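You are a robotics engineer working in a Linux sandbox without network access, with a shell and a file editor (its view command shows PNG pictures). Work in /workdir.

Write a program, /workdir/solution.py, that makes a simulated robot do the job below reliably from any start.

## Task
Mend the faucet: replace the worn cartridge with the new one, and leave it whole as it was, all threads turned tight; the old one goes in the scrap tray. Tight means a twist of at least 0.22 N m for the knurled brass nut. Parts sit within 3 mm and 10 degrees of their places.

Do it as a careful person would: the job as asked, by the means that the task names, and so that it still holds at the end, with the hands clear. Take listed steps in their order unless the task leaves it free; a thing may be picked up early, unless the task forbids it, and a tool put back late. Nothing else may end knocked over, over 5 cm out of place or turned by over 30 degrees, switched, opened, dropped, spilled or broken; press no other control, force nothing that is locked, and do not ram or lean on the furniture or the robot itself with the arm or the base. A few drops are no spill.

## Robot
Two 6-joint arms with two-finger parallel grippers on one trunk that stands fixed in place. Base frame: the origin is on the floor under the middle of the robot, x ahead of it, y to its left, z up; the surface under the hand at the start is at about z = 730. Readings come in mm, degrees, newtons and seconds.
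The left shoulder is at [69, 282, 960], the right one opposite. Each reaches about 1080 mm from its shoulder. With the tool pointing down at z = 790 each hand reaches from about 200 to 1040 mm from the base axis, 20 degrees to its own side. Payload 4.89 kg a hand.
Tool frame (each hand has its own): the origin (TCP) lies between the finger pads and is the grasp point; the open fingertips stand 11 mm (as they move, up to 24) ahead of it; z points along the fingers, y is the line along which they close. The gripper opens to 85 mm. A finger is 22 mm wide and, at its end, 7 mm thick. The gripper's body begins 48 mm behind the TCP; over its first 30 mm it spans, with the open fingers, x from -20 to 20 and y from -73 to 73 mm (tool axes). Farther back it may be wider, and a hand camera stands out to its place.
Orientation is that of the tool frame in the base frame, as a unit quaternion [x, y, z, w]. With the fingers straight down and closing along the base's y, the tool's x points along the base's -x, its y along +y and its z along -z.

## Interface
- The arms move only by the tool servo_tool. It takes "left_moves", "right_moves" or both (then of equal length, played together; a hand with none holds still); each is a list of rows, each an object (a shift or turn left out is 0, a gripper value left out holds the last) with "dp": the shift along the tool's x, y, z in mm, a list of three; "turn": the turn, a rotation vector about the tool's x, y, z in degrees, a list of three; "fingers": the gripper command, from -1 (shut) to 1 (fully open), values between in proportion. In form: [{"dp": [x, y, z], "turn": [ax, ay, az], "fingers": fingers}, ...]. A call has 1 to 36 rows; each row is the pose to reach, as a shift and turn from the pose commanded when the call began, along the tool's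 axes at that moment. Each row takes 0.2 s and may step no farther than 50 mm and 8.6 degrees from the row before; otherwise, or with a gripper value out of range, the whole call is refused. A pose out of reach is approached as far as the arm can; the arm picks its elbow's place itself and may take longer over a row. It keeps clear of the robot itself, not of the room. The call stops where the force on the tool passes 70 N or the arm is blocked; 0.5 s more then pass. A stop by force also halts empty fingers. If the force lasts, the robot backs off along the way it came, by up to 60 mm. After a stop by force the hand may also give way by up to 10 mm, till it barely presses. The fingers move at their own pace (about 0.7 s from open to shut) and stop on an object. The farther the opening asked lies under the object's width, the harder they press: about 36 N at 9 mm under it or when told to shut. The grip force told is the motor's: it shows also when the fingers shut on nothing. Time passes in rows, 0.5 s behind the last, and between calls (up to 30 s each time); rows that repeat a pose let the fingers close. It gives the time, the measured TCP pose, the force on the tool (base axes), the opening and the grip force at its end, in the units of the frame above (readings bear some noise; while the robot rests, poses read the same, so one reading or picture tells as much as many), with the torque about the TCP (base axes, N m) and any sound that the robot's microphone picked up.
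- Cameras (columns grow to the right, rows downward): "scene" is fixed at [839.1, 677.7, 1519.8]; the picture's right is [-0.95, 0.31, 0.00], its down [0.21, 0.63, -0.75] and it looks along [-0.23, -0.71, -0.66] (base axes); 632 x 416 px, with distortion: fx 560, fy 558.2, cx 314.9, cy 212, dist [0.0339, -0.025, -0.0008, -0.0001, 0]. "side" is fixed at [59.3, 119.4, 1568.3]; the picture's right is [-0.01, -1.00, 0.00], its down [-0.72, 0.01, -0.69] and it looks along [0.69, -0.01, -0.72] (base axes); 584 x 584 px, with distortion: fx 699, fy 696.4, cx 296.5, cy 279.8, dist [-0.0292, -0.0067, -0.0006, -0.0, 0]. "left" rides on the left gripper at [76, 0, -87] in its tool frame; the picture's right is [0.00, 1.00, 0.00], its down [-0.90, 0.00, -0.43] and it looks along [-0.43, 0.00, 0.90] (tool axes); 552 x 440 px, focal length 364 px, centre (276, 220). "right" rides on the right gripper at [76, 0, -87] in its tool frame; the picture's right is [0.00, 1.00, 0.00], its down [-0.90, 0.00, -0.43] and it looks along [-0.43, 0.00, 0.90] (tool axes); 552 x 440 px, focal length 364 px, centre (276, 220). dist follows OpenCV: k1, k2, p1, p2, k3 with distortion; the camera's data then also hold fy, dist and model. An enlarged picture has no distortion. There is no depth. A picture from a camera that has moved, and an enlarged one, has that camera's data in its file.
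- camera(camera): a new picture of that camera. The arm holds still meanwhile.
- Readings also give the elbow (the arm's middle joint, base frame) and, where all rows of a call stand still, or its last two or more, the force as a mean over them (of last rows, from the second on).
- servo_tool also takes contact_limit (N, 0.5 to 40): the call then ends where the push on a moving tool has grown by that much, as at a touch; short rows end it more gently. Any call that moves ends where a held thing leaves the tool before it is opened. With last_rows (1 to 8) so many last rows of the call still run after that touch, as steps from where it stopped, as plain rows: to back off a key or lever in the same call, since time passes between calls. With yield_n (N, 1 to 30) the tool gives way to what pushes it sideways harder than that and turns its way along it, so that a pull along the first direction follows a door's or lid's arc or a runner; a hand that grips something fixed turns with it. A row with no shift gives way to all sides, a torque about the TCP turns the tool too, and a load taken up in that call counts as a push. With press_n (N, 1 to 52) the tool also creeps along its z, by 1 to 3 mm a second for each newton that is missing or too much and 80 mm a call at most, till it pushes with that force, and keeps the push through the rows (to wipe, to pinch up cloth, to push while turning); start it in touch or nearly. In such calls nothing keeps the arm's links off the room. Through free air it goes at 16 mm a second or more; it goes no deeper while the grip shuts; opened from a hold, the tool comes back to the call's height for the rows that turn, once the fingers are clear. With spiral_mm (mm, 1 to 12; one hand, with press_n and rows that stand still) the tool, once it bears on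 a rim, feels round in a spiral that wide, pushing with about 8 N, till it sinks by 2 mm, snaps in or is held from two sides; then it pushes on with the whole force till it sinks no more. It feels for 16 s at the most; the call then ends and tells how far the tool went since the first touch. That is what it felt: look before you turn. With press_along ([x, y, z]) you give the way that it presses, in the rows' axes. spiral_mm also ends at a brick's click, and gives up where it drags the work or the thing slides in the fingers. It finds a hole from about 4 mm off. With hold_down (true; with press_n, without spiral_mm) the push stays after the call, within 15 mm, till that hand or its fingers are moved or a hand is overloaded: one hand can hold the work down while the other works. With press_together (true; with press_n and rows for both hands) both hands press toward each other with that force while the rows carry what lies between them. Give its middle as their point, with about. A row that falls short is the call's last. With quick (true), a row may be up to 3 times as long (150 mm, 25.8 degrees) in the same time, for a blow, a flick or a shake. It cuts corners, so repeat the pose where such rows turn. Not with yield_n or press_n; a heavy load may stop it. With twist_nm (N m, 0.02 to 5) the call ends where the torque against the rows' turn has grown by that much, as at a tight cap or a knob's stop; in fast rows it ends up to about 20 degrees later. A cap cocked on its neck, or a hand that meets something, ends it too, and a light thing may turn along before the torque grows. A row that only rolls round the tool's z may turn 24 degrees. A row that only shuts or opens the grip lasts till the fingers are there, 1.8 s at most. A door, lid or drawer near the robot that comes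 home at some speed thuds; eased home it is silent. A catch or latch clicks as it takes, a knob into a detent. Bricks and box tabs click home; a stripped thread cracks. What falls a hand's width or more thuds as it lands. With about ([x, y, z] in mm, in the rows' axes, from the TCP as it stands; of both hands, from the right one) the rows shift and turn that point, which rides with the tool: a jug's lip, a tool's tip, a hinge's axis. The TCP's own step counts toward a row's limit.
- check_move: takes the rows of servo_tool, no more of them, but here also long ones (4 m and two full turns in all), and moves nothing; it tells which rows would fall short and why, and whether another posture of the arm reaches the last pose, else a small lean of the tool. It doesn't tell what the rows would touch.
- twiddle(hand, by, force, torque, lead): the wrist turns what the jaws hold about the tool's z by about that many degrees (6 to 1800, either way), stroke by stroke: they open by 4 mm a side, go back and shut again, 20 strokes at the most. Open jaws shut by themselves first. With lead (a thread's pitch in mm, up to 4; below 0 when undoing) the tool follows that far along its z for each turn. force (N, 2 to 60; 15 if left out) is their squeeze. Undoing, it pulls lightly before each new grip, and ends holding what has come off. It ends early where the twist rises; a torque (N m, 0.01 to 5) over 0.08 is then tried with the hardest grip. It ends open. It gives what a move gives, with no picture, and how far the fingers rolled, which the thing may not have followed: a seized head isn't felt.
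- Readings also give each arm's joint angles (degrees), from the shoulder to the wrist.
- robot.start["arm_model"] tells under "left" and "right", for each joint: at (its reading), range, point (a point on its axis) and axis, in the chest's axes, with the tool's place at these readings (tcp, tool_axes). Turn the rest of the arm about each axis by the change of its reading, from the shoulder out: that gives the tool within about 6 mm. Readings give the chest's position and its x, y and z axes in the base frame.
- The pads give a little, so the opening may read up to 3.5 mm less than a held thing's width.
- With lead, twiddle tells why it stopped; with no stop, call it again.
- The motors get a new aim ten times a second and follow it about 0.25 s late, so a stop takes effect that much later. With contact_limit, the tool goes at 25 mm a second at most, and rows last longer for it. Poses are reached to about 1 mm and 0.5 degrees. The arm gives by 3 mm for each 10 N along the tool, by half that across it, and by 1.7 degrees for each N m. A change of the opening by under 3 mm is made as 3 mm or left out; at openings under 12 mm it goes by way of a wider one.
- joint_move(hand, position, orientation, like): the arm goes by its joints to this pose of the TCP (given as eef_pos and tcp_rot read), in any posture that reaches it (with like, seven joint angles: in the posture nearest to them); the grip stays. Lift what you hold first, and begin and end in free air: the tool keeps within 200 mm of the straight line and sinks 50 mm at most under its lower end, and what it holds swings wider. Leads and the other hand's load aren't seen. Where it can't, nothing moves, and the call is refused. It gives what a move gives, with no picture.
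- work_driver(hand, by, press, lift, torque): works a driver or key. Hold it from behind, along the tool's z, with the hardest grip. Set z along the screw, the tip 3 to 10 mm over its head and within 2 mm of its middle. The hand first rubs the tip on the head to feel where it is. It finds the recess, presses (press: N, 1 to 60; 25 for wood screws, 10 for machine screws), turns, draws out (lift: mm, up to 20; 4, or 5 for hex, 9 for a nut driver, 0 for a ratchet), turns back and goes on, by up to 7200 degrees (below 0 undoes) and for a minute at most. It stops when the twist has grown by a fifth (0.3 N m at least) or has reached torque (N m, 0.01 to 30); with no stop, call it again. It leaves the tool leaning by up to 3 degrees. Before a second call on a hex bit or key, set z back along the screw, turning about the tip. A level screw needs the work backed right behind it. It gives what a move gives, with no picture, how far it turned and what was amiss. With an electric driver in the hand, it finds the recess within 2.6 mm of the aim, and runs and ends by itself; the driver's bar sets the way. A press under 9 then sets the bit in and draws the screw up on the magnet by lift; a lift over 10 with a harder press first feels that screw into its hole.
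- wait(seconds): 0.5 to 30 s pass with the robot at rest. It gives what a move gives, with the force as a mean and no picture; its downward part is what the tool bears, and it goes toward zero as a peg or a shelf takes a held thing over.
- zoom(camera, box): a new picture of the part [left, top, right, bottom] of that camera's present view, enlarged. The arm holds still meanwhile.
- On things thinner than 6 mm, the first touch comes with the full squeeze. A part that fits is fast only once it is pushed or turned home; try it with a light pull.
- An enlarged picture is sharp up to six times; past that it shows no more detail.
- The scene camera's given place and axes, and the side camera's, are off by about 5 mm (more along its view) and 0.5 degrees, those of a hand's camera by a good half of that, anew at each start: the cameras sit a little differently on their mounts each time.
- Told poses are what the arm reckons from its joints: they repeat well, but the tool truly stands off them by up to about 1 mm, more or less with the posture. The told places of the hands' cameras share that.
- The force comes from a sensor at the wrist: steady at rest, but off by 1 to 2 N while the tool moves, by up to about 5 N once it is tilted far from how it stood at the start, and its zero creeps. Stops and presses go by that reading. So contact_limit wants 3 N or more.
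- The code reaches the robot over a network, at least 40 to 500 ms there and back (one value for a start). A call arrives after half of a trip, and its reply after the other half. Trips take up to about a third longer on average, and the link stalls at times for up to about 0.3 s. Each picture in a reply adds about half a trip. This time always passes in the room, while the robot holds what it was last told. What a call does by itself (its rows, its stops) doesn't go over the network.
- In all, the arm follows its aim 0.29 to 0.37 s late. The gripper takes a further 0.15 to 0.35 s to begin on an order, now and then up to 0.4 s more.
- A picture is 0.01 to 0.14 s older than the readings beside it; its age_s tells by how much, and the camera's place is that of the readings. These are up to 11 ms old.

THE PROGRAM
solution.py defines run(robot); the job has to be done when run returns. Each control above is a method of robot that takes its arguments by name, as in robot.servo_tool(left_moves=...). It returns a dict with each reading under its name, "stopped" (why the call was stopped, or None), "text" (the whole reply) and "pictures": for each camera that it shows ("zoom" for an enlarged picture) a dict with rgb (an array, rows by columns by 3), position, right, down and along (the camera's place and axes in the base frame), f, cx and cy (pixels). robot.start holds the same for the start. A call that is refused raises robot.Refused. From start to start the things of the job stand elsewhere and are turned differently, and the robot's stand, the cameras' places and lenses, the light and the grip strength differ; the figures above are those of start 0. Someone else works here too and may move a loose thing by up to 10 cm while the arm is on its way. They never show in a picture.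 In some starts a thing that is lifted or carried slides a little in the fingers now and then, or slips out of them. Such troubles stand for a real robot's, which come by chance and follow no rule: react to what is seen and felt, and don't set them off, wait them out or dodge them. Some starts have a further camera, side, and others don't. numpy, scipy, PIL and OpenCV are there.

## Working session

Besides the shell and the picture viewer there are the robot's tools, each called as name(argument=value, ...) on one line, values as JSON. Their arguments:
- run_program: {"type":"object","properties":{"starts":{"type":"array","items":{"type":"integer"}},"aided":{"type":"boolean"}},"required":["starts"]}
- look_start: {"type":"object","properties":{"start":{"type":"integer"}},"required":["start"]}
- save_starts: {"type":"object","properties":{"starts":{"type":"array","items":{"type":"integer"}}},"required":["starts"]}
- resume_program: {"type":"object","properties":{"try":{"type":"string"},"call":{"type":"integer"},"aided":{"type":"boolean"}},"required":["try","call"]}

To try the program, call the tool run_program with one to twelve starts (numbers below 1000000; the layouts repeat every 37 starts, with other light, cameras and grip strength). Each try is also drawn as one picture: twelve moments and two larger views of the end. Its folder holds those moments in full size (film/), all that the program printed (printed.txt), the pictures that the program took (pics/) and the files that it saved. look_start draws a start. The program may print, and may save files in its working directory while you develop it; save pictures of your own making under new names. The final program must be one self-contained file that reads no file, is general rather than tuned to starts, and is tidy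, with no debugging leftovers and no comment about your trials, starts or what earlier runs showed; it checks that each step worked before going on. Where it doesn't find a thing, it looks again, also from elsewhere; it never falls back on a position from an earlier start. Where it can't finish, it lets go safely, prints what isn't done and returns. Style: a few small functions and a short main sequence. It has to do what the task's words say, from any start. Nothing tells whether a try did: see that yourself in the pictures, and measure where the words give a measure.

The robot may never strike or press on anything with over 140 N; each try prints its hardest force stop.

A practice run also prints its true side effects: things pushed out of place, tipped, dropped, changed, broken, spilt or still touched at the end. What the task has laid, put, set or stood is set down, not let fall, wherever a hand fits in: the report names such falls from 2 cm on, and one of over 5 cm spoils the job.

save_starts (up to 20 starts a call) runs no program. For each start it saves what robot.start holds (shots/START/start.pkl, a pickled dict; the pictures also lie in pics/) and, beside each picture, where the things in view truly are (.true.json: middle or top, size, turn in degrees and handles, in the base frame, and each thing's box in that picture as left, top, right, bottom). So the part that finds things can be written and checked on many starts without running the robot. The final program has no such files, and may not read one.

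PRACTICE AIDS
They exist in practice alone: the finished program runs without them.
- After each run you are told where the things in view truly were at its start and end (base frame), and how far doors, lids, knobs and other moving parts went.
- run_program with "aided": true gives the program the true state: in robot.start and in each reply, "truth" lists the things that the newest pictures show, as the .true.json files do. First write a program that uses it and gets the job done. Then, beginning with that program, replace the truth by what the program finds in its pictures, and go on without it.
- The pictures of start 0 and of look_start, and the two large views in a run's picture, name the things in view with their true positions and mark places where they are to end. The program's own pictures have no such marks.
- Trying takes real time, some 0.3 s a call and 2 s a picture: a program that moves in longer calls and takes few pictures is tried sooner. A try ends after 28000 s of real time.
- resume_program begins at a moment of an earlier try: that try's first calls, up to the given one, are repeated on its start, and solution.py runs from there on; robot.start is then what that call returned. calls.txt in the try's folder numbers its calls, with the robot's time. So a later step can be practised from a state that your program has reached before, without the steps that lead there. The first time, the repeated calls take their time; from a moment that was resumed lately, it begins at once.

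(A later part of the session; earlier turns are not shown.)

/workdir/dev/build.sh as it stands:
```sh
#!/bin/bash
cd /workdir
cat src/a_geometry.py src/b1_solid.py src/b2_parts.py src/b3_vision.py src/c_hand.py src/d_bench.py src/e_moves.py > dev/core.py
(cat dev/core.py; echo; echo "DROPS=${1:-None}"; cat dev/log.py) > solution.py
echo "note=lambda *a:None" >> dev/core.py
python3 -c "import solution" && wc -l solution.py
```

```bash
cd /workdir && cat src/b3_vision.py src/c_hand.py src/d_bench.py
```

```text
# ---------------------------------------------------------------- seeing

def ramp(value, low, high):
    return np.clip((value - low) / (high - low), 0, 1)


def sample(image, pixels):
    u, v = pixels.reshape(-1, pixels.shape[-2], 2).astype("f4").transpose(2, 0, 1)
    return cv2.remap(image, u, v, cv2.INTER_LINEAR).reshape(pixels.shape[:-1] + image.shape[2:])


def paints(smooth):
    """How much each pixel looks like each paint, from 0 to 1."""
    warm, green = -np.diff(np.log(smooth + 8)).transpose(2, 0, 1)
    red, blue = ramp(warm - 0.6 * green, 0.2, 0.35), ramp(-warm - green, 0.05, 0.35)
    pale = ramp(np.median(warm + green) - warm - green, 0.04, 0.16) * ramp(smooth[..., 1], 50, 80) * (1 - blue)
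    return {"red": red, "blue": blue, "brass": ramp(green - 0.5 * warm, 0.25, 0.4), "pale": pale,
            "drab": (1 - red) * (1 - blue) * (1 - pale)}


class View:
    """A picture with its camera, as maps of edges and paints. `screens` are (solids, pose) that may hide things."""

    def __init__(self, picture, mount=np.eye(4), screens=()):
        rgb, self.f, self.screens = picture["rgb"], picture["f"], list(screens)
        self.centre = np.array([picture["cx"], picture["cy"]]) - 0.5
        if "dist" in picture:
            lens, plain = (np.array([[self.f, 0, self.centre[0]], [0, fy, self.centre[1]], [0, 0, 1]])
                           for fy in (picture["fy"], self.f))
            rgb = cv2.undistort(rgb, lens, np.array(picture["dist"]), None, plain)
        self.size = np.array(rgb.shape[1::-1])
        self.pose = np.eye(4)
        self.pose[:3] = np.column_stack([picture[key] for key in ("right", "down", "along", "position")])
        self.pose = self.pose @ mount
        smooth = cv2.GaussianBlur(rgb.astype("f4"), (0, 0), 0.9)
        self.paints = paints(smooth)
        dy, dx = self.slopes = np.gradient(np.log(smooth + 30), axis=(0, 1))
        spin = np.dstack([np.sum(dx * dx - dy * dy, axis=2), np.sum(2 * dx * dy, axis=2)])
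        self.grain = spin / (np.sum(dx * dx + dy * dy, axis=2, keepdims=True) + 0.025 ** 2)

    def project(self, points, mount=np.eye(4)):
        local = apply(inv(self.pose @ mount), points)
        return self.centre + self.f * local[..., :2] / np.maximum(local[..., 2:], 1)

    def scale(self, point):
        """Pixels to the millimetre at that point."""
        return self.f / max(apply(inv(self.pose), point)[2], 50)

    def ground(self, pixel, z):
        ray = self.pose[:3, :3] @ np.r_[(pixel - self.centre) / self.f, 1]
        return self.pose[:3, 3] + ray * (z - self.pose[2, 3]) / min(ray[2], -0.01)

    def shows(self, points, solids=(), pose=np.eye(4)):
        """Which points of a thing at this pose are in the picture and not hidden."""
        points = apply(pose, points)
        pixels = self.project(points)
        seen = np.all((pixels > 3) & (pixels < self.size - 4), axis=1)
        for pieces, place in [(solids, pose), *self.screens]:
            local, eye = apply(inv(place), points), apply(inv(place), self.pose[:3, 3])
            for piece in pieces:
                seen[seen] = ~piece.hides(local[seen], eye)
        return seen

    def edges(self, solids, pose, most):
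        """Points on the thing's visible edges, their pixels, and the edges' normals in the picture."""
        edges = np.vstack([solid.outline(apply(inv(pose), self.pose[:3, 3])) for solid in solids])
        edges = edges[::len(edges) // most + 1]
        points, ways = edges[self.shows(edges[:, 0], solids, pose)].swapaxes(0, 1)
        pixels = self.project(apply(pose, points))
        return points, pixels, unit(self.project(apply(pose, points + 0.1 * ways)) - pixels)[:, ::-1] * (1, -1)

    def patches(self, solids, pose):
        """Each of the thing's paints, with the visible points that bear it."""
        for paint in self.paints:
            skin = [solid.skin for solid in solids if solid.paint == paint]
            if skin:
                skin = np.vstack(skin)[::len(skin)]
                skin = skin[self.shows(skin, solids, pose)]
                if len(skin) > 5:
                    yield paint, apply(pose, skin)

    def blobs(self, paint, height, least, most):
        """Places, at that height over the table, of the patches of this paint that have so many square millimetres."""
        _, _, stats, middles = cv2.connectedComponentsWithStats((self.paints[paint] > 0.5).astype("u1"))
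        places = [self.ground(middle, TABLE + height) for middle in middles[1:]]
        return [place for place, area in zip(places, stats[1:, 4]) if least < area / self.scale(place) ** 2 < most]


def search(solids, poses, view, radius):
    """These poses, each slid by up to `radius` over the table to where it matches best, as (score, pose), best first."""
    steps = np.arange(-radius, radius + 1, 4)
    slides = box(steps, steps, [0])[:, None]
    blur = max(2.2 * view.scale(poses[0][:3, 3]), 1)
    grain = cv2.GaussianBlur(view.grain, (0, 0), blur) * max(blur / 1.5, 1) ** 0.5
    found = []
    for pose in poses:
        points, _, normals = view.edges(solids, pose, 200)
        if len(points) > 15:
            spin = np.c_[normals[:, 0] ** 2 - normals[:, 1] ** 2, 2 * normals[:, 0] * normals[:, 1]]
            score = np.sum(sample(grain, view.project(apply(pose, points) + slides)) * spin, axis=(1, 2))
            score /= len(points) + 20
            for paint, patch in view.patches(solids, pose):
                score += 0.2 * (sample(view.paints[paint], view.project(patch + slides)).mean(axis=1) - 0.4)
            found.append((score.max(), shift(*slides[score.argmax(), 0]) @ pose))
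    return ranked(found)


def matches(solids, pose, view, reach):
    """Pairs points on the thing's edges with the picture's best edge within `reach` millimetres."""
    points, pixels, normals = view.edges(solids, pose, 600)
    if not len(points):
        return points, pixels, normals, 0
    steps = np.linspace(-1, 1, 21)
    line = pixels[:, None] + normals[:, None] * steps[:, None] * max(reach * view.scale(apply(pose, points[0])), 1.8)
    dy, dx = (sample(slope, line) for slope in view.slopes)
    nx, ny = normals.T[:, :, None, None]
    across, along = np.linalg.norm([nx * dx + ny * dy, ny * dx - nx * dy], axis=3)
    peak = np.pad((across[:, 1:-1] >= across[:, :-2]) & (across[:, 1:-1] > across[:, 2:]), ((0, 0), (1, 1)))
    worth = np.sqrt(across) * (1 - 0.5 * steps ** 2) * (peak & (across > 0.012) & (across > 1.7 * along))
    good = worth.max(axis=1) > 0
    return points[good], line[good, worth[good].argmax(axis=1)], normals[good], len(points)


def nudge(values):
    return shift(*values[:3]) @ turn(*values[3:])


def refine(solids, pose, views, play, axes=np.eye(4), mount_play=(0,) * 6, reaches=(4, 2.5, 1.5, 1, 0.7)):
    """Fits the thing's edges to the pictures; returns its pose and the correction of the camera's mount.

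    `play` is how far it may shift along the axes, turn about them, and spin about its own axis.
    """
    play = np.r_[play, mount_play]
    free, values, mounted = play > 0, np.zeros(13), np.eye(4)
    frame = axes.copy()
    frame[:3, 3] = apply(pose, (0, 0, 20))

    def unpack(x):
        values[free] = x * play[free]
        return frame @ nudge(values[:6]) @ inv(frame) @ pose @ turn(z=values[6]), nudge(values[7:])

    def errors(x):
        fitted, mount = unpack(x)
        misses = np.concatenate([
            np.sum((view.project(apply(fitted, points), inv(mounted) @ mount) - pixels) * normals, axis=1)
            / max(view.scale(pose[:3, 3]) * reach / 3, 0.6) for view, (points, pixels, normals, _) in zip(views, pairs)])
        return np.r_[x, np.sign(misses) * np.sqrt(np.log1p(misses ** 2))]

    x = np.zeros(free.sum())
    for reach in reaches:
        pairs = [matches(solids, unpack(x)[0], view, reach) for view in views]
        x = least_squares(errors, x, max_nfev=5).x
        for view in views:
            view.pose = view.pose @ inv(mounted) @ unpack(x)[1]
        mounted = unpack(x)[1]
    return unpack(x)


def likeness(solids, pose, views):
    """From 0 to 1, how well the pictures bear out the thing at this pose."""
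    pairs = [matches(solids, pose, view, 0.8) for view in views]
    edges = sum(len(pair[0]) for pair in pairs) / (sum(pair[3] for pair in pairs) + 20)
    painted = [sample(view.paints[paint], view.project(patch)).mean() for view in views
               for paint, patch in view.patches(solids, pose) if paint != "pale"]
    return edges * np.exp(np.mean(np.log(0.15 + 0.85 * np.array(painted or [0.7]))))


# ---------------------------------------------------------------- one arm

class Hand:
    """An arm with its gripper. It keeps the commanded pose, from which servo_tool counts its rows."""

    def __init__(self, robot, side):
        self.robot, self.side, self.told = robot, side, robot.start
        self.base = np.add(robot.start["chest position"], robot.start["arm_model"][side]["point"][0])
        self.aim, self.opening, self.heard = self.pose, 85, ""

    def reading(self, name):
        return np.array(self.told[f"{self.side}_{name}"])

    @property
    def pose(self):
        pose = shift(*self.reading("eef_pos"))
        pose[:3, :3] = Rotation.from_quat(self.reading("tcp_rot")).as_matrix()
        return pose

    @property
    def gap(self):
        return float(self.reading("finger_gap"))

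    def posture(self, pose):
        """For a tool pose: the reach to spare, the wrist's roll, the arm's bearing, and balls round the wrist."""
        side = 1 if self.side == "left" else -1
        wrist = pose[:3, 3] - 242 * pose[:3, 2]
        radius = np.linalg.norm((wrist - self.base)[:2])
        azimuth = bearing(wrist - self.base) + side * np.degrees(np.arcsin(134 / max(radius, 135)))
        out, across = turn(z=azimuth)[:3, :2].T
        link = unit(np.cross(pose[:3, 2], across))
        inner = wrist - 100 * link
        outer = inner + 127 * side * across
        spare = min(817 - np.hypot((inner - self.base) @ out, inner[2] - self.base[2]), radius - 300)
        roll = bearing([-link @ pose[:3, 0], -link @ pose[:3, 1]])
        return spare, roll, azimuth, np.c_[[wrist, inner, outer], [75, 70, 70]]

    def reaches(self, pose):
        spare, roll = self.posture(pose)[:2]
        return spare > 12 and abs(roll) < 165

    def rolled(self, pose, roll):
        """The pose turned about the fingers so that the wrist has this roll."""
        return pose @ turn(z=self.posture(pose)[1] - roll)

    def path(self, goal, step):
        """Poses along the straight line to the goal; the wrist turns the way that keeps it off its end stop."""
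        ends = []
        for pose in (self.aim, goal):
            axis = np.cross([0, 0, -1], pose[:3, 2])
            lean = unit(axis) * np.degrees(np.arctan2(np.linalg.norm(axis), -pose[2, 2]))
            yaw = bearing((turn(*-lean) @ pose)[:, 0])
            _, roll, azimuth, _ = self.posture(pose)
            middle = azimuth + 180 + roll
            ends.append(np.r_[pose[:3, 3], lean, middle + wrap(yaw - middle)])
        change = ends[1] - ends[0]
        count = int(1.5 * max(np.linalg.norm(change[:3]) / step, (np.linalg.norm(change[3:6]) + abs(change[6])) / 7.8)) + 1
        ease = np.arange(1, count + 1) / count
        places = ends[0] + np.outer(ease ** 2 * (3 - 2 * ease), change)
        return [shift(*p[:3]) @ turn(*p[3:6]) @ turn(z=p[6]) @ DOWN for p in places]

    def send(self, rows, **options):
        """One servo_tool call. Returns why it stopped early, or None."""
        self.told = self.robot.servo_tool(**{f"{self.side}_moves": rows}, **options)
        self.heard += self.told["text"].partition("heard:")[2]
        short = "out of reach" if "out of reach" in self.told["text"] else None
        stopped = self.told["stopped"] or short
        if stopped or "press_n" in options:
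            self.aim = self.pose
        else:
            self.aim = self.aim @ shift(*rows[-1].get("dp", [])) @ turn(*rows[-1].get("turn", []))
        return stopped

    def follow(self, poses, **options):
        for first in range(0, len(poses), 22):
            steps = [inv(self.aim) @ pose for pose in poses[first:first + 22]]
            stopped = self.send([{"dp": s[:3, 3].tolist(), "turn": rotvec(s).tolist()} for s in steps], **options)
            if stopped:
                return stopped

    def go(self, goal, step=40):
        """A move through free air."""
        stopped = self.follow(self.path(goal, step))
        if stopped:
            raise Trouble(f"a move was stopped: {stopped}")
        error = inv(self.aim) @ self.pose
        self.aim = self.aim @ shift(*error[:3, 3] / 2) @ turn(*rotvec(error) / 2)

    def settle(self, goal):
        """A move through free air that ends as close to the goal as the joints' friction lets it."""
        for _ in range(4):
            self.go(goal)
            error = inv(goal) @ self.pose
            if np.linalg.norm(error[:3, 3]) < 0.6 and np.linalg.norm(rotvec(error)) < 0.6:
                return

    def feel(self, drop, limit=5):
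        """Goes straight down until it touches, by `drop` at the most. Returns whether it touched."""
        depths = np.linspace(0, drop, int(abs(drop) / 3) + 2)[1:]
        return bool(self.follow([shift(z=-d) @ self.aim for d in depths], contact_limit=limit))

    def roll(self, angle, advance=0.0, step=20, **options):
        parts = np.linspace(0, 1, int(abs(angle) / step) + 2)[1:]
        return self.send([{"dp": [0, 0, advance * k], "turn": [0, 0, angle * k]} for k in parts], **options)

    def shut(self, gap=0):
        self.send([{"fingers": gap / 42.5 - 1}])

    def open(self, gap=None):
        """Opens the fingers to this gap, or as far as they were opened last."""
        self.opening = min(gap or self.opening, 85)
        self.shut(self.opening)


# ---------------------------------------------------------------- the loose parts

ALL_ROUND = range(0, 360, 10)
SURE = 0.5
Grip = namedtuple("Grip", "pose width pitch")


def on_faucet(pose):
    return pose[2, 3] > TABLE + 60


def laid(solids, rotation):
    """The pose of a thing so turned that lies on the plane z = 0 with its main piece over the origin."""
    lowest = min(apply(rotation, solid.corners)[:, 2].min() for solid in solids[:2])
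    return shift(*-apply(rotation, solids[0].corners.mean(axis=0))[:2], -lowest) @ rotation


def grips(frame, ahead, width, yaws, pitches):
    """Grips that pinch the frame's origin, `ahead` of the TCP; at pitch 0 they come down the frame's z axis."""
    return [Grip(frame @ turn(z=yaw) @ turn(y=pitch) @ DOWN @ shift(z=-ahead), width, pitch)
            for pitch in pitches for yaw in yaws]


class Part:
    """A thing's shape, the patch of paint that gives it away, how it may lie and be held, and where it is."""

    def __init__(self, name, solids, mark, seat=None, tumbles=(), holds=()):
        self.name, self.solids, self.mark, self.seat, self.holds = name, solids, mark, seat, holds
        self.rests = [np.eye(4)] + [laid(solids, rotation) for rotation in tumbles]
        self.size = 45 + np.ptp(dots(solids, np.eye(4)), axis=0).max()
        self.pose = self.grip = None

    def middle(self, pose=None):
        return apply(self.pose if pose is None else pose, self.solids[0].corners.mean(axis=0))

    def polish(self, pose, views):
        """Fits the part to the pictures from this pose, and again from its best spin: (likeness, pose)."""
        play = (8, 8, 6, 5, 5, 10, 10) if len(views) > 1 else (8, 8, 3, 0, 0, 10, 0)
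        pose = refine(self.solids, pose, views, play)[0]
        spins = [pose @ turn(z=spin) for spin in ALL_ROUND]
        _, pose = best([(-1, pose)] + [item for view in views for item in search(self.solids, spins, view, 0)])
        pose = refine(self.solids, pose, views, play)[0]
        return likeness(self.solids, pose, views), pose

    def fit(self, points, views, radius=24, standing=False):
        """The best match to the pictures of the part resting near one of these points: (likeness, pose)."""
        found = [search(self.solids, [shift(*point) @ turn(z=yaw) @ rest for yaw in range(0, 360, 12)], view, radius)[:2]
                 for rest in self.rests[:1 if standing else None] for point in points for view in views]
        poses = (pose for _, pose in ranked(sum(found, []))
                 if on_faucet(pose) or clearance((self.solids, pose), views[0].screens) > -6)
        result = 0, None
        for pose in islice(poses, 6):
            result = best([result, self.polish(pose, views)])
            if result[0] > SURE + 0.15:
                break
        return result


def loose_parts():
    square, on_side = range(0, 360, 90), [turn(y=90)]
    cartridge_holds = (grips(shift(z=62), 13, 9, square, [0]) + grips(shift(z=64), 16, 9, square, (10, -10, 20, -20))
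                       + grips(shift(z=19), 14, 35, ALL_ROUND, (25, 45, 90, 135)))
    nut_holds = (grips(shift(z=14), 10, 54, ALL_ROUND, [0])
                 + grips(shift(z=14), 14, 54, ALL_ROUND, (25, 45, 90, 135, 180)))
    handle_holds = grips(shift(z=14), 8, 48, (0, 180), (0, 25, -25, 135, -135, 180))
    handle_tumbles = [turn(y=-31), turn(y=172), turn(y=-9) @ turn(x=90), turn(y=-9) @ turn(x=-90)]
    return (Part("scrap tray", TRAY, ("red", 12, 3000, 25000)),
            Part("new cartridge", NEW, ("blue", 25, 150, 2500), CARTRIDGE_SEAT, on_side, cartridge_holds),
            Part("worn cartridge", WORN, ("red", 25, 8, 250), CARTRIDGE_SEAT, on_side, cartridge_holds),
            Part("nut", NUT, ("brass", 20, 300, 5000), NUT_SEAT, on_side + [turn(y=180)], nut_holds),
            Part("handle", HANDLE, ("blue", 38, 8, 70), HANDLE_SEAT, handle_tumbles, handle_holds))


# ---------------------------------------------------------------- the bench: what is known of it, and looking at it

def above(tool, height=TABLE + 238):
    """The tool drawn back along its fingers to the height at which it travels."""
    return tool @ shift(z=(height - tool[2, 3]) / tool[2, 2])


def settled(pose):
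    """The pose with the small errors taken out that a thing standing on the table cannot have."""
    if tilt(pose) < 6 and abs(pose[2, 3] - TABLE) < 3:
        return shift(*apply(pose, (0, 0, 25))[:2], TABLE) @ turn(z=bearing(pose[:, 0]))
    return pose


class Bench:
    def __init__(self, robot):
        self.robot, self.hand, self.faucet, self.mount = robot, None, None, np.eye(4)
        self.hands = {side: Hand(robot, side) for side in ("left", "right")}
        self.lenses = {camera: View(picture) for camera, picture in robot.start["pictures"].items()}
        self.riders = {side: inv(hand.pose) @ self.lenses[side].pose for side, hand in self.hands.items()}
        self.parts = self.tray, self.new, self.worn, self.nut, self.handle = loose_parts()

    def things(self, without=None):
        """All that is known to stand on the bench, as (solids, pose)."""
        return [(KEEP_OUT, self.faucet), (BODY, self.faucet)] + [
            (part.solids, part.pose) for part in self.parts if part is not without and part.pose is not None and not part.grip]

    def has_room(self, tool, gap, things):
        """Whether the arm reaches this pose and keeps off the things."""
        balls = self.hand.posture(tool)[3]
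        return (self.hand.reaches(tool) and clearance((gripper(gap), tool), things) > 3
                and all((distance(balls[:, :3], *thing) > balls[:, 3]).all() for thing in things))

    def picture(self, camera, point=None, size=0, screens=()):
        """A new picture; with a size, enlarged to so many millimetres round the point."""
        lens, mount, screens = self.lenses[camera], np.eye(4), list(screens)
        if camera in self.hands:
            hand, mount = self.hands[camera], self.mount
            lens.pose = hand.pose @ self.riders[camera] @ mount
            screens.append((gripper(round(hand.gap))[:4], hand.pose))
        if not size:
            return View(self.robot.camera(camera=camera)["pictures"][camera], mount, screens)
        half = lens.size / 2 * np.clip(size * lens.scale(point) / lens.size[1], 1 / 6, 1)
        middle = np.clip(lens.project(point), half, lens.size - half)
        corners = [int(round(value)) for value in (*middle - half, *middle + half)]
        return View(self.robot.zoom(camera=camera, box=corners)["pictures"]["zoom"], mount, screens)

    def look(self, part, point, size=0, turns=(0,)):
        """Pictures for seeking the part, from over the point, with the hand turned by about so much for each."""
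        hand, views = self.hand, []
        outward = bearing(point - hand.base)
        for turned in turns:
            heading = bearing(hand.pose[:, 0]) + turned - outward
            tools = (above(shift(*point) @ turn(z=outward) @ turn(y=-lean) @ turn(z=heading + yaw) @ DOWN)
                     for lean in (0, 10, 20, -15, 30, 45) for yaw in sorted(range(-180, 180, 30), key=abs))
            tool = next((tool for tool in tools if self.has_room(tool, 85, self.things())), None)
            if tool is not None:
                hand.go(tool)
                views.append(self.picture(hand.side, point, size, self.things(part)))
        return views

    def sighting(self, part, views, places, **options):
        """The best match to the part about these places: on the table, on the faucet's plate or on its own seat."""
        points = []
        for place in places:
            away = apart(shift(*place), self.faucet)
            points += [np.r_[place[:2], TABLE + z] for z, near, far in ((0, 45, 420), (PLATE, 20, 100)) if near < away < far]
            if away < 30 and part.seat:
                points += [apply(self.faucet, (0, 0, part.seat + z)) for z in (0, 8, 16)]
        return part.fit(points, views, **options)

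    def find(self, part):
        """Looks for the part where it was last and then all round the faucet, and measures it from two sides."""
        last = [] if part.pose is None else [part.middle()]
        tiles = apply(self.faucet, box(range(-270, 271, 90), range(-270, 271, 90), [35]))
        for place in last + [apply(self.faucet @ turn(z=a), (150, 0, 0)) for a in (0, 70, -70, 130, -130)]:
            for view in self.look(part, place):
                likely = last + [self.faucet[:3, 3]] + view.blobs(*part.mark)
                for places, radius in ((likely, 24), (tiles[view.shows(tiles)], 48)):
                    score, pose = self.sighting(part, [view], places, radius=radius)
                    note('sighted', part, score, pose)
                    if score > 0.3:
                        middle = part.middle(pose)
                        score, pose = self.sighting(part, self.look(part, middle, part.size, (0, 120)), [middle])
                        note('find', part, score, pose)
                        if score > SURE:
                            part.pose = settled(pose)
                            return
        raise Trouble(f"the {part.name} is nowhere to be seen")

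    def confirm(self, part, play=(3, 3, 0, 0, 0, 4, 0)):
        """Whether the part is where it is thought to be, by a picture from where the hand stands; corrects its pose."""
        view = self.picture(self.hand.side, part.middle(), part.size, self.things(part))
        pose = refine(part.solids, part.pose, [view], play)[0]
        there = likeness(part.solids, pose, [view]) > SURE
        note('confirm', part, likeness(part.solids, pose, [view]), pose)
        if there:
            part.pose = pose
        return there

    def keep_track(self, part):
        if not self.confirm(part):
            self.find(part)

    def glance(self, held):
        """Takes note of the loose things that show in a picture from here; returns whether any has moved."""
        carried = held.solids, self.hand.pose @ inv(held.grip.pose)
        view = self.picture(self.hand.side, screens=[carried, (BODY, self.faucet)])
        moved = False
        for part in self.parts:
            if part is not held and not on_faucet(part.pose):
                near = [place for place in view.blobs(*part.mark) if apart(shift(*place), part.pose) < 150]
                score, pose = self.sighting(part, [view], near, standing=True)
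                note('glance', part, score, pose)
                if score > SURE + 0.1 and apart(pose, part.pose) > 8:
                    part.pose, moved = settled(pose), True
        return moved

    def measure(self, part):
        """Sees how the part sits in the fingers; returns whether that could be made out."""
        tool = self.hand.pose
        part.pose = tool @ inv(part.grip.pose)
        view = self.picture(self.hand.side, apply(part.pose, (0, 0, 24)), 85)
        fits = [refine(part.solids, tool @ shift(x, 0, z) @ turn(y=swing) @ inv(part.grip.pose), [view],
                       (5, 0.6, 5, 0.6, 8, 2, 0), tool)[0]
                for x, z, swing in [(0, 0, 0), (0, 6, 0), (0, 12, 0), (5, 3, 0), (-5, 3, 0), (0, 3, 12), (0, 3, -12)]]
        score, pose = best((likeness(part.solids, pose, [view]), pose) for pose in fits)
        note('measure', part, score, pose, inv(tool) @ pose @ part.grip.pose)
        if score > SURE:
            part.pose, part.grip = pose, part.grip._replace(pose=inv(pose) @ tool)
        return score > SURE


# ---------------------------------------------------------------- getting ready

def stand_by(hand):
    hand.go(above(hand.pose, 1180))
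    hand.go(shift(350, 400 if hand.side == "left" else -400, 1200) @ turn(z=180) @ DOWN)


def spot_faucet(bench):
    """Rough poses for the faucet: brass in the pictures gives the places to try, enlarged pictures decide."""
    whole = Part("faucet", FAUCET, ("brass", 100, 150, 6000))
    fixed = [camera for camera in bench.lenses if camera not in bench.hands]
    views = bench.lenses.values()
    for _ in range(3):
        fits = [whole.fit([np.r_[blob[:2], TABLE]], [view]) for view in views
                for blob in view.blobs(*whole.mark) if np.linalg.norm(blob[:2]) < 1300]
        for _, pose in ranked(item for item in fits if item[0] > 0.15)[:5]:
            closer = [bench.picture(camera, apply(pose, (0, 0, 80)), 380) for camera in fixed]
            score, pose = best(whole.fit([np.r_[pose[:2, 3], TABLE]], [view]) for view in closer)
            note('spot', whole, score, pose)
            if score > 0.42:
                yield at_height(pose, TABLE)
        for hand in bench.hands.values():
            stand_by(hand)
        views = [bench.picture(camera) for camera in bench.lenses]


def choose_hand(bench):
    """Takes the arm that reaches the faucet and the loose things best, and gets the other out of the way."""
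    view = bench.picture("scene", bench.faucet[:3, 3], 520, [(FAUCET, bench.faucet)])
    for part in (bench.new, bench.tray):
        score, pose = bench.sighting(part, [view], view.blobs(*part.mark), standing=True)
        note('choose', part, score, pose)
        part.pose = at_height(pose, TABLE) if score > 0.3 else None

    def spare(hand):
        places = [(bench.faucet, 0)] + [(part.pose, 90) for part in (bench.new, bench.tray) if part.pose is not None]
        return min(hand.posture(above(pose @ DOWN))[0] + by_leaning for pose, by_leaning in places)

    idle, bench.hand = sorted(bench.hands.values(), key=spare)
    stand_by(idle)


def measure_faucet(bench):
    """Measures the faucet from four sides, which also tells how the camera sits on the hand; returns whether it could."""
    hand, faucet, views, poses = bench.hand, bench.faucet, [], []
    hand.go(above(hand.pose, 1160))
    for roll, height, aside in ((-135, 1000, 40), (-45, 935, 0), (45, 1000, -40), (135, 935, 0)):
        tool = hand.rolled(at_height(faucet, height) @ DOWN, roll)
        hand.go(tool @ shift(y=aside) if hand.reaches(tool @ shift(y=aside)) else above(tool))
        view = bench.picture(hand.side, apply(faucet, (0, 0, 130)), 140)
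        found = search(FAUCET, [faucet @ turn(z=yaw) for yaw in range(-14, 15, 2)], view, 28)[:3]
        fits = [refine(FAUCET, pose, [view], (8, 8, 3, 0, 0, 6, 0))[0] for _, pose in found]
        score, pose = best((likeness(FAUCET, pose, [view]), pose) for pose in fits)
        if score < 0.3:
            return False
        faucet, views, poses = at_height(pose, TABLE), views + [view], poses + [pose]
    faucet[:2, 3] = np.mean(poses, axis=0)[:2, 3]
    rough = shift(*np.mean([(faucet - pose)[:3, 3] @ view.pose[:3, :3] for pose, view in zip(poses, views)], axis=0))
    for view in views:
        view.pose = view.pose @ rough
    faucet, fine = refine(FAUCET, faucet, views, (10, 10, 0, 0, 0, 10, 0), mount_play=(4, 4, 4, 0.4, 0.4, 0.4))
    note('faucet', Part('faucet', FAUCET, None), likeness(FAUCET, faucet, views), faucet, rough @ fine)
    if likeness(FAUCET, faucet, views) < SURE:
        return False
    bench.faucet, bench.mount = faucet, rough @ fine
    return True


def get_ready(bench):
    for bench.faucet in spot_faucet(bench):
        choose_hand(bench)
        if measure_faucet(bench):
            break
    else:
        raise Trouble("the faucet is nowhere to be seen")
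    for part in (bench.worn, bench.nut, bench.handle):
        part.pose = bench.faucet @ shift(z=part.seat)
    bench.find(bench.new)
    bench.find(bench.tray)
```

```bash
cd /workdir && cat src/e_moves.py dev/log.py
```

```text
# ---------------------------------------------------------------- choosing grips and places

MARGIN = 16


def way_is_free(bench, part, pose, grip):
    """Whether the open hand can go in to this grip on the part at this pose, and out again."""
    tool, gap = pose @ grip.pose, grip.width + MARGIN
    if tool[2, 2] > -0.55 or (on_faucet(pose) and grip.pitch) or not bench.hand.reaches(tool):
        return False
    way = [above(tool)] + [tool @ shift(z=-back) for back in (0, 20, 45, 80)]
    things = bench.things(part) + [(part.solids, pose)]
    return (dots(gripper(gap) + gripper(grip.width), tool)[:, 2].min() > TABLE + 1
            and all(bench.has_room(step, gap, things) for step in way))


def headings(bench, part, grip, place, rest):
    """The poses of the part in this rest and place that the grip has room for, the least turned first."""
    poses = [shift(*place) @ turn(z=yaw) @ rest for yaw in range(0, 360, 30)]
    poses.sort(key=lambda pose: np.linalg.norm(rotvec(inv(part.pose) @ pose)))
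    return (pose for pose in poses if way_is_free(bench, part, pose, grip))


def tilts(part):
    """The tilts to set the part down at: upright, so nearly that it rocks upright, on its side, as it lies."""
    now = tilt(part.pose)
    return [0] + [angle for angle in (25, 90) if angle < now - 20] + [now] * int(now > 20)


def righted(part, grip, angle):
    """The part's rest when it is turned towards upright till this tilt is left."""
    up = part.pose[2, :3] - 0.3 * grip.pose[:3, 2]
    return laid(part.solids, turn(y=-angle) @ turn(z=-bearing(up)))


def free_spots(bench, part, angles, grip):
    """Poses at these tilts on the bare table near the faucet, the roomiest first, where the part is easy to take."""
    others = bench.things(part)
    offsets = np.array([apply(turn(z=a), (r, 0, 0)) for r in (110, 130, 150, 190) for a in range(0, 360, 15)])
    places = apply(bench.faucet, offsets)
    room = np.min([distance(places + (0, 0, z), *thing) for thing in others for z in (15, 60, 100)], axis=0)
    merit = np.minimum(room, 70) - 0.2 * np.linalg.norm(offsets, axis=1) - 0.05 * abs(offsets[:, 0])
    good = [places[k] for k in np.argsort(-merit) if room[k] > 40 and offsets[k, 0] < 151
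            and bench.hand.posture(above(shift(*places[k]) @ DOWN))[0] > 25]
    for angle in angles:
        easy = [hold for hold in part.holds if (hold.pose[2, 2] < -0.4 if angle else hold.pitch == 0)]
        for place in good:
            for pose in headings(bench, part, grip, place, righted(part, grip, angle)):
                if clearance((part.solids, pose), others) > 15 and any(way_is_free(bench, part, pose, h) for h in easy):
                    yield pose


def choose(bench, part, goals):
    """The handiest grip that has room both where the part is and at one of its goals, or None."""
    def effort(grip):
        tool = part.pose @ grip.pose
        return 2000 * (1 + tool[2, 2]) + abs(bench.hand.posture(tool)[1]) - 30 * grip.pose[0, 0]

    for grip in sorted(part.holds, key=effort):
        if way_is_free(bench, part, part.pose, grip) and next(goals(grip), None) is not None:
            return grip


# ---------------------------------------------------------------- taking and setting down

def holds(hand, grip):
    return grip.width - 4.5 < hand.gap < grip.width + 5


def carried(bench, part, tool):
    """The tool drawn back just so far that the part in it passes over all that stands on the bench."""
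    top = max(dots(*thing)[:, 2].max() for thing in bench.things(part) if thing[0] is not KEEP_OUT)
    return above(tool, tool[2, 3] + top + 15 - dots(part.solids, tool @ inv(part.grip.pose))[:, 2].min())


def lift(bench, part, grip):
    hand = bench.hand
    if holds(hand, grip):
        hand.go(shift(z=30) @ hand.aim, step=4)
        part.grip = grip
        hand.go(carried(bench, part, hand.aim))
    if not holds(hand, grip):
        raise Trouble(f"the {part.name} is not in the fingers")


def take(bench, part, grip):
    """Goes to the part, makes sure that it is still there, and picks it up."""
    hand = bench.hand
    hand.go(above(part.pose @ grip.pose))
    hand.open(grip.width + MARGIN)
    hand.go(part.pose @ grip.pose @ shift(z=-70))
    if not bench.confirm(part):
        raise Trouble(f"the {part.name} is not where it was")
    tool = part.pose @ grip.pose
    if hand.follow(hand.path(tool @ shift(z=-3), 6), contact_limit=10):
        raise Trouble(f"the fingers met something on the way to the {part.name}")
    hand.settle(tool)
    hand.shut()
    lift(bench, part, grip)


def let_go(bench, part):
    hand = bench.hand
    if part.grip:
        part.pose, part.grip = hand.pose @ inv(part.grip.pose), None
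    hand.open()
    hand.go(above(hand.aim))


def set_down(bench, part, goals):
    """Sets the held part down, by touch, at the first of its goals that is seen to be free."""
    hand = bench.hand
    for _ in range(4):
        goal = next(goals(part.grip), None)
        if goal is None:
            raise Trouble(f"there is no room to set the {part.name} down")
        hand.go(carried(bench, part, goal @ part.grip.pose))
        if not bench.glance(part):
            break
    bench.measure(part)
    hand.go(shift(z=35) @ goal @ part.grip.pose)
    if not hand.feel(45) or not holds(hand, part.grip):
        raise Trouble(f"the {part.name} did not come to stand")
    let_go(bench, part)


def fetch(bench, part, goals):
    """Gets the part into the hand in a grip that suits its goals; where none does, it first sets it down afresh."""
    for _ in range(5):
        targets = [goals] + [partial(free_spots, bench, part, [angle]) for angle in tilts(part)]
        choices = ((choose(bench, part, target), target) for target in targets)
        grip, target = next((choice for choice in choices if choice[0]), (None, None))
        if not grip:
            break
        note('grip', part, grip.pitch, part.pose @ grip.pose @ DOWN)
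        take(bench, part, grip)
        if target is goals:
            return
        set_down(bench, part, target)
        bench.find(part)
    raise Trouble(f"the {part.name} cannot be gripped where it lies")


def put_on_faucet(bench, part, raised_by=0):
    """Fetches the part, lowers it into its place by touch and lets go."""
    def goals(grip):
        if part is bench.nut:
            return headings(bench, part, grip, seat[:3, 3], np.eye(4))
        return iter([seat] * way_is_free(bench, part, seat, grip))

    hand, seat = bench.hand, bench.faucet @ shift(z=part.seat + raised_by)
    fetch(bench, part, goals)
    goal = next(goals(part.grip))
    for offset in ((0, 0), (0, 0), (1.5, 0), (-1.5, 0), (0, 1.5), (0, -1.5)):
        hand.go(carried(bench, part, goal @ part.grip.pose))
        if not bench.measure(part):
            raise Trouble(f"the {part.name} sits askew in the fingers")
        tool = goal @ part.grip.pose
        hand.settle(shift(*offset) @ at_height(tool, carried(bench, part, tool)[2, 3] - 12))
        hand.feel((hand.aim - tool)[2, 3] + 4, limit=12)
        note('lowered', part, (hand.pose - tool)[2, 3], hand.pose @ inv(part.grip.pose))
        if not holds(hand, part.grip):
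            raise Trouble(f"the {part.name} slipped out")
        if (hand.pose - tool)[2, 3] < 3.5:
            return let_go(bench, part)
    raise Trouble(f"the {part.name} does not go into its place")


def check_seat(bench, part):
    """Makes sure, by a picture from above, that the part sits where it belongs."""
    part.pose = seat = bench.faucet @ shift(z=part.seat)
    seen = bench.confirm(part, (1, 1, 4, 0, 0, 5, 0))
    error = inv(seat) @ part.pose
    note('seat', part, seen, part.pose, error)
    if not seen or np.linalg.norm(error[:3, 3]) > 3 or abs(bearing(error[:, 0])) > 9:
        raise Trouble(f"the {part.name} does not sit in its place")


# ---------------------------------------------------------------- the steps of the job

STROKE = 310
LEAD = 1.5 * STROKE / 360
THREAD = 5
TIGHT = 0.45


def park(bench, part):
    """Takes the part off the faucet, if it is there, and sets it down beside it."""
    spots = partial(free_spots, bench, part, tilts(part))
    if on_faucet(part.pose) and not part.grip:
        fetch(bench, part, spots)
    if part.grip:
        set_down(bench, part, spots)
        bench.keep_track(part)


def grip_nut(bench, roll, height, gap=0):
    """Rolls the open hand, which stands over the faucet, to the start of a stroke and shuts it on the nut."""
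    hand = bench.hand
    hand.open(70)
    hand.roll(hand.posture(hand.aim)[1] - roll)
    hand.settle(hand.rolled(bench.faucet @ shift(z=height + 24) @ DOWN, roll))
    hand.shut(gap)
    if not holds(hand, bench.nut.holds[0]):
        raise Trouble("the nut is not between the fingers")


def unscrew(bench, nut):
    """Undoes the nut, if it is on its thread, till a light pull lifts it, and sets it down."""
    hand, height = bench.hand, nut.pose[2, 3] - TABLE
    if on_faucet(nut.pose) and height < nut.seat + THREAD + 3:
        hand.go(above(hand.rolled(bench.faucet @ DOWN, -STROKE / 2)))
        for stroke in range(10):
            grip_nut(bench, -STROKE / 2, min(height + stroke * LEAD, nut.seat + THREAD))
            hand.roll(-STROKE, -LEAD)
            before = hand.pose
            hand.send([{"dp": [0, 0, -4]}] * 3)
            note('pull', nut, (hand.pose - before)[2, 3], None)
            if (hand.pose - before)[2, 3] > 2:
                break
            hand.send([{"dp": [0, 0, 4]}])
        else:
            raise Trouble("the nut does not come off")
        nut.pose = hand.pose @ inv(nut.holds[0].pose)
        lift(bench, nut, nut.holds[0])
    park(bench, nut)


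def scrap(bench, worn):
    def in_tray(grip):
        for angle in (0, 90):
            yield from headings(bench, worn, grip, apply(tray.pose, (0, 0, 4)), righted(worn, grip, angle))

    tray = bench.tray
    fetch(bench, worn, in_tray)
    set_down(bench, worn, in_tray)
    bench.keep_track(worn)
    bench.keep_track(tray)
    if abs(apply(inv(tray.pose), worn.middle())).max() > 45:
        raise Trouble("the worn cartridge is not in the tray")


def insert(bench, new):
    put_on_faucet(bench, new)
    check_seat(bench, new)


def screw_on(bench, nut):
    """Starts the nut afresh, runs it down in a light grip and tightens it in a hard one."""
    hand = bench.hand
    unscrew(bench, nut)
    put_on_faucet(bench, nut, THREAD)
    for stroke in range(8):
        grip_nut(bench, STROKE / 2, nut.seat + max(THREAD - stroke * LEAD, 0), gap=50)
        hand.send([{"dp": [0, 0, 1.5]}])
        if hand.roll(STROKE, LEAD, step=12, twist_nm=0.15):
            break
    grip_nut(bench, 60, nut.seat)
    for _ in range(90):
        twist = hand.reading("torque")[2]
        if twist > TIGHT:
            break
        hand.roll(1 if twist > 0.12 else 2)
    else:
        raise Trouble("the nut does not get tight")
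    let_go(bench, nut)
    check_seat(bench, nut)


def push_on(bench, handle):
    """Sets the handle on the stem and presses it with the fingertips till it snaps home."""
    hand = bench.hand
    hand.heard = ""
    put_on_faucet(bench, handle)
    hand.open(14)
    hand.settle(hand.rolled(bench.faucet @ shift(z=handle.seat + HUB_HEIGHT + 32) @ DOWN, hand.posture(hand.aim)[1]))
    hand.feel(14)
    hand.send([{}] * 15, press_n=50)
    hand.go(above(hand.aim))
    hand.open(70)
    if "snap" not in hand.heard:
        raise Trouble("the handle did not snap home")
    check_seat(bench, handle)


def free_hand(bench, part):
    """Sets down what the hand still holds, or else opens it, and draws it back."""
    hand = bench.hand
    if part.grip and holds(hand, part.grip):
        part.pose = hand.pose @ inv(part.grip.pose)
        hand.go(carried(bench, part, hand.aim))
        park(bench, part)
    else:
        let_go(bench, part)


def persist(bench, step, part):
    """Does a step on a part; after a mishap it frees the hand, finds the part again and starts afresh."""
    for attempt in range(6):
        try:
            if attempt:
                free_hand(bench, part)
                bench.find(part)
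            return step(bench, part)
        except Trouble as trouble:
            print(f"A mishap: {trouble}.")
    free_hand(bench, part)
    raise Trouble(f"the work on the {part.name} failed again and again")


def run(robot):
    bench = Bench(robot)
    to_do = [("take the handle off", park, bench.handle),
             ("unscrew the nut", unscrew, bench.nut),
             ("put the worn cartridge in the tray", scrap, bench.worn),
             ("put the new cartridge in", insert, bench.new),
             ("screw the nut tight", screw_on, bench.nut),
             ("press the handle on", push_on, bench.handle)]
    try:
        get_ready(bench)
        while to_do:
            persist(bench, *to_do[0][1:])
            to_do.pop(0)
        print("The faucet is mended.")
        stand_by(bench.hand)
    except (Trouble, robot.Refused) as trouble:
        print(f"Stopped: {trouble}. Not done: {', '.join(step[0] for step in to_do) or 'nothing'}.")


# ---- development wrapper
import pickle as _pickle, json as _json
np.set_printoptions(suppress=True,precision=2,linewidth=200)
class Logged:
    def __init__(s,robot):
        s._r=robot; s.start=robot.start; s.Refused=robot.Refused; s.log=[]; s.n=0; s.tag=''; s.truth={}; s.last=robot.start; s.f=open('trace.txt','w'); s.npic=0; s.plan={}; s.rng=np.random.default_rng(int(robot.start['pictures']['scene']['rgb'].sum()))
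        s.note(robot.start)
    def note(s,r):
        for t in r.get('truth',[]):
            if 'centre' in t: s.truth[t['name']]=t
    def sabotage(s,kw):
        # practice only: lets a carried part fall, to exercise the recovery
        import sys,linecache
        fr=sys._getframe(2); where=key=None
        while fr:
            n=fr.f_code.co_name
            if n in('lift','set_down','put_on_faucet') and where is None: where=n if 'hand.go(carried' in linecache.getline(fr.f_code.co_filename,fr.f_lineno) else ''
            if n=='persist': key=fr.f_locals['step'].__name__
            fr=fr.f_back
        if not where or not key: return
        if key not in s.plan: s.plan[key]=s.rng.choice(['lift','carry','none'],p=[.2*DROPS.get(key,0),.8*DROPS.get(key,0),1-DROPS.get(key,0)])
        if s.plan[key]!=('lift' if where=='lift' else 'carry'): return
        s.plan[key]='none'; k=[k for k in kw if k.endswith('_moves')][0]; rows=[dict(x) for x in kw[k]]; side=k[:-6]
        i=len(rows)-1 if where=='lift' else int(s.rng.integers(0,max(len(rows)-3,1))); rows=rows[:i+4]; rows+=[dict(rows[-1])]*2
        rows[i]=dict(rows[i],fingers=min((s.last[side+'_finger_gap']+22)/42.5-1,1))
        s._r.servo_tool(**{k:rows}); r=dict(s._r.servo_tool(**{k:[{'fingers':-1}]})); r['stopped']='SABOTAGE: the held thing left the tool'
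        return r
    def __getattr__(s,name):
        fn=getattr(s._r,name)
        def call(**kw):
            import sys
            r=s.sabotage(kw) if name=='servo_tool' and DROPS else None
            r=r or fn(**kw); s.n+=1; s.note(r)
            fr=sys._getframe(1); st=[]
            while fr and len(st)<6:
                st.append(fr.f_code.co_name); fr=fr.f_back
            st='<'.join(x for x in st if x not in('send','follow','run','<module>','call','persist') and not x.startswith('_'))[:44]
            if 'time' in r:
                s.last=r; side='left' if ('left_moves' in kw or kw.get('hand')=='left') else 'right' if ('right_moves' in kw or kw.get('hand')=='right') else getattr(s,'side','left')
                s.side=side
                g=lambda k:r[side+'_'+k]
                ex=[l[:150] for l in r['text'].split('\n') if not l.startswith(('time','left_','right_','chest','left joints','right joints'))]
                s.f.write(f"{s.n} c={__import__('time').process_time():.0f} t={r['time']:.0f} {st} {side[0]} p={g('eef_pos')} F={g('ft_force')} Tz={g('torque')[2]} gap={g('finger_gap')} gf={g('grasp_force')} q7={g('joint angles')[6]} {ex or ''}\n")
            elif r.get('pictures'):
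                p=list(r['pictures'].values())[0]; s.npic+=1
                s.log.append(dict(n=s.n,k=s.npic,tag=s.tag,stack=st,kw=kw,truth=r.get('truth'),told={k:v for k,v in s.last.items() if k not in('pictures','text','truth','arm_model')},cam={k:v for k,v in p.items() if k!='rgb'}))
                s.f.write(f"{s.n} PIC {s.npic} {st} {s.tag} {kw.get('camera')} "+' | '.join(f"{t['name'][:4]} {t['centre']} {t['yaw']} t{t['tilt']}" for t in r.get('truth') or [] if 'centre' in t and t['name'] in ('new cartridge','worn cartridge','knurled brass nut','faucet handle','scrap tray')).replace('.0','')+'\n')
                _pickle.dump(s.log,open('log.pkl','wb'))
            s.f.flush()
            return r
        return call
_L=None
_NAMES={'new cartridge':'new cartridge','worn cartridge':'worn cartridge','nut':'knurled brass nut','handle':'faucet handle','scrap tray':'scrap tray','faucet':'knurled brass nut'}
def note(what,part,score,pose,extra=None):
    if _L is None: return
    t=_L.truth.get(_NAMES[part.name])
    line=f"   ## {what} {part.name} {score:.2f}"
    if pose is not None:
        line+=f" p={pose[:3,3].round(1)} yaw={bearing(pose[:,0]):.1f} tilt={np.degrees(np.arccos(np.clip(pose[2,2],-1,1))):.1f}"
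    if extra is not None: line+=f" d={extra[:3,3]} r={rotvec(extra)}"
    if t: line+=f" TRUE {t['centre']} {wrap(t['yaw']-90):.0f} t{t['tilt']}"
    _L.f.write(line+'\n'); _L.f.flush()
_print=print
def print(*a):
    _print(*a)
    if _L: _L.f.write('   !! '+' '.join(map(str,a))+'\n'); _L.f.flush()
_run=run
def run(robot):
    global _L
    _L=Logged(robot)
    _run(_L)
```

```bash
cd /workdir && dev/build.sh && tail -c 300 solution.py && grep -n "^DROPS" solution.py && ls runs
```

```text
1169 solution.py
if t: line+=f" TRUE {t['centre']} {wrap(t['yaw']-90):.0f} t{t['tilt']}"
    _L.f.write(line+'\n'); _L.f.flush()
_print=print
def print(*a):
    _print(*a)
    if _L: _L.f.write('   !! '+' '.join(map(str,a))+'\n'); _L.f.flush()
_run=run
def run(robot):
    global _L
    _L=Logged(robot)
    _run(_L)
1096:DROPS=None
003_start9
004_start0
005_start0
006_start0
007_start0
008_start0
009_start0
010_start0
011_start0
011_start24
012_start0
012_start12
012_start4
013_start1
013_start10
013_start11
013_start13
013_start2
013_start3
013_start4
013_start5
013_start6
013_start7
013_start8
013_start9
014_start2
015_start14
015_start15
015_start16
015_start17
015_start3
015_start4
015_start5
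015_start6
```

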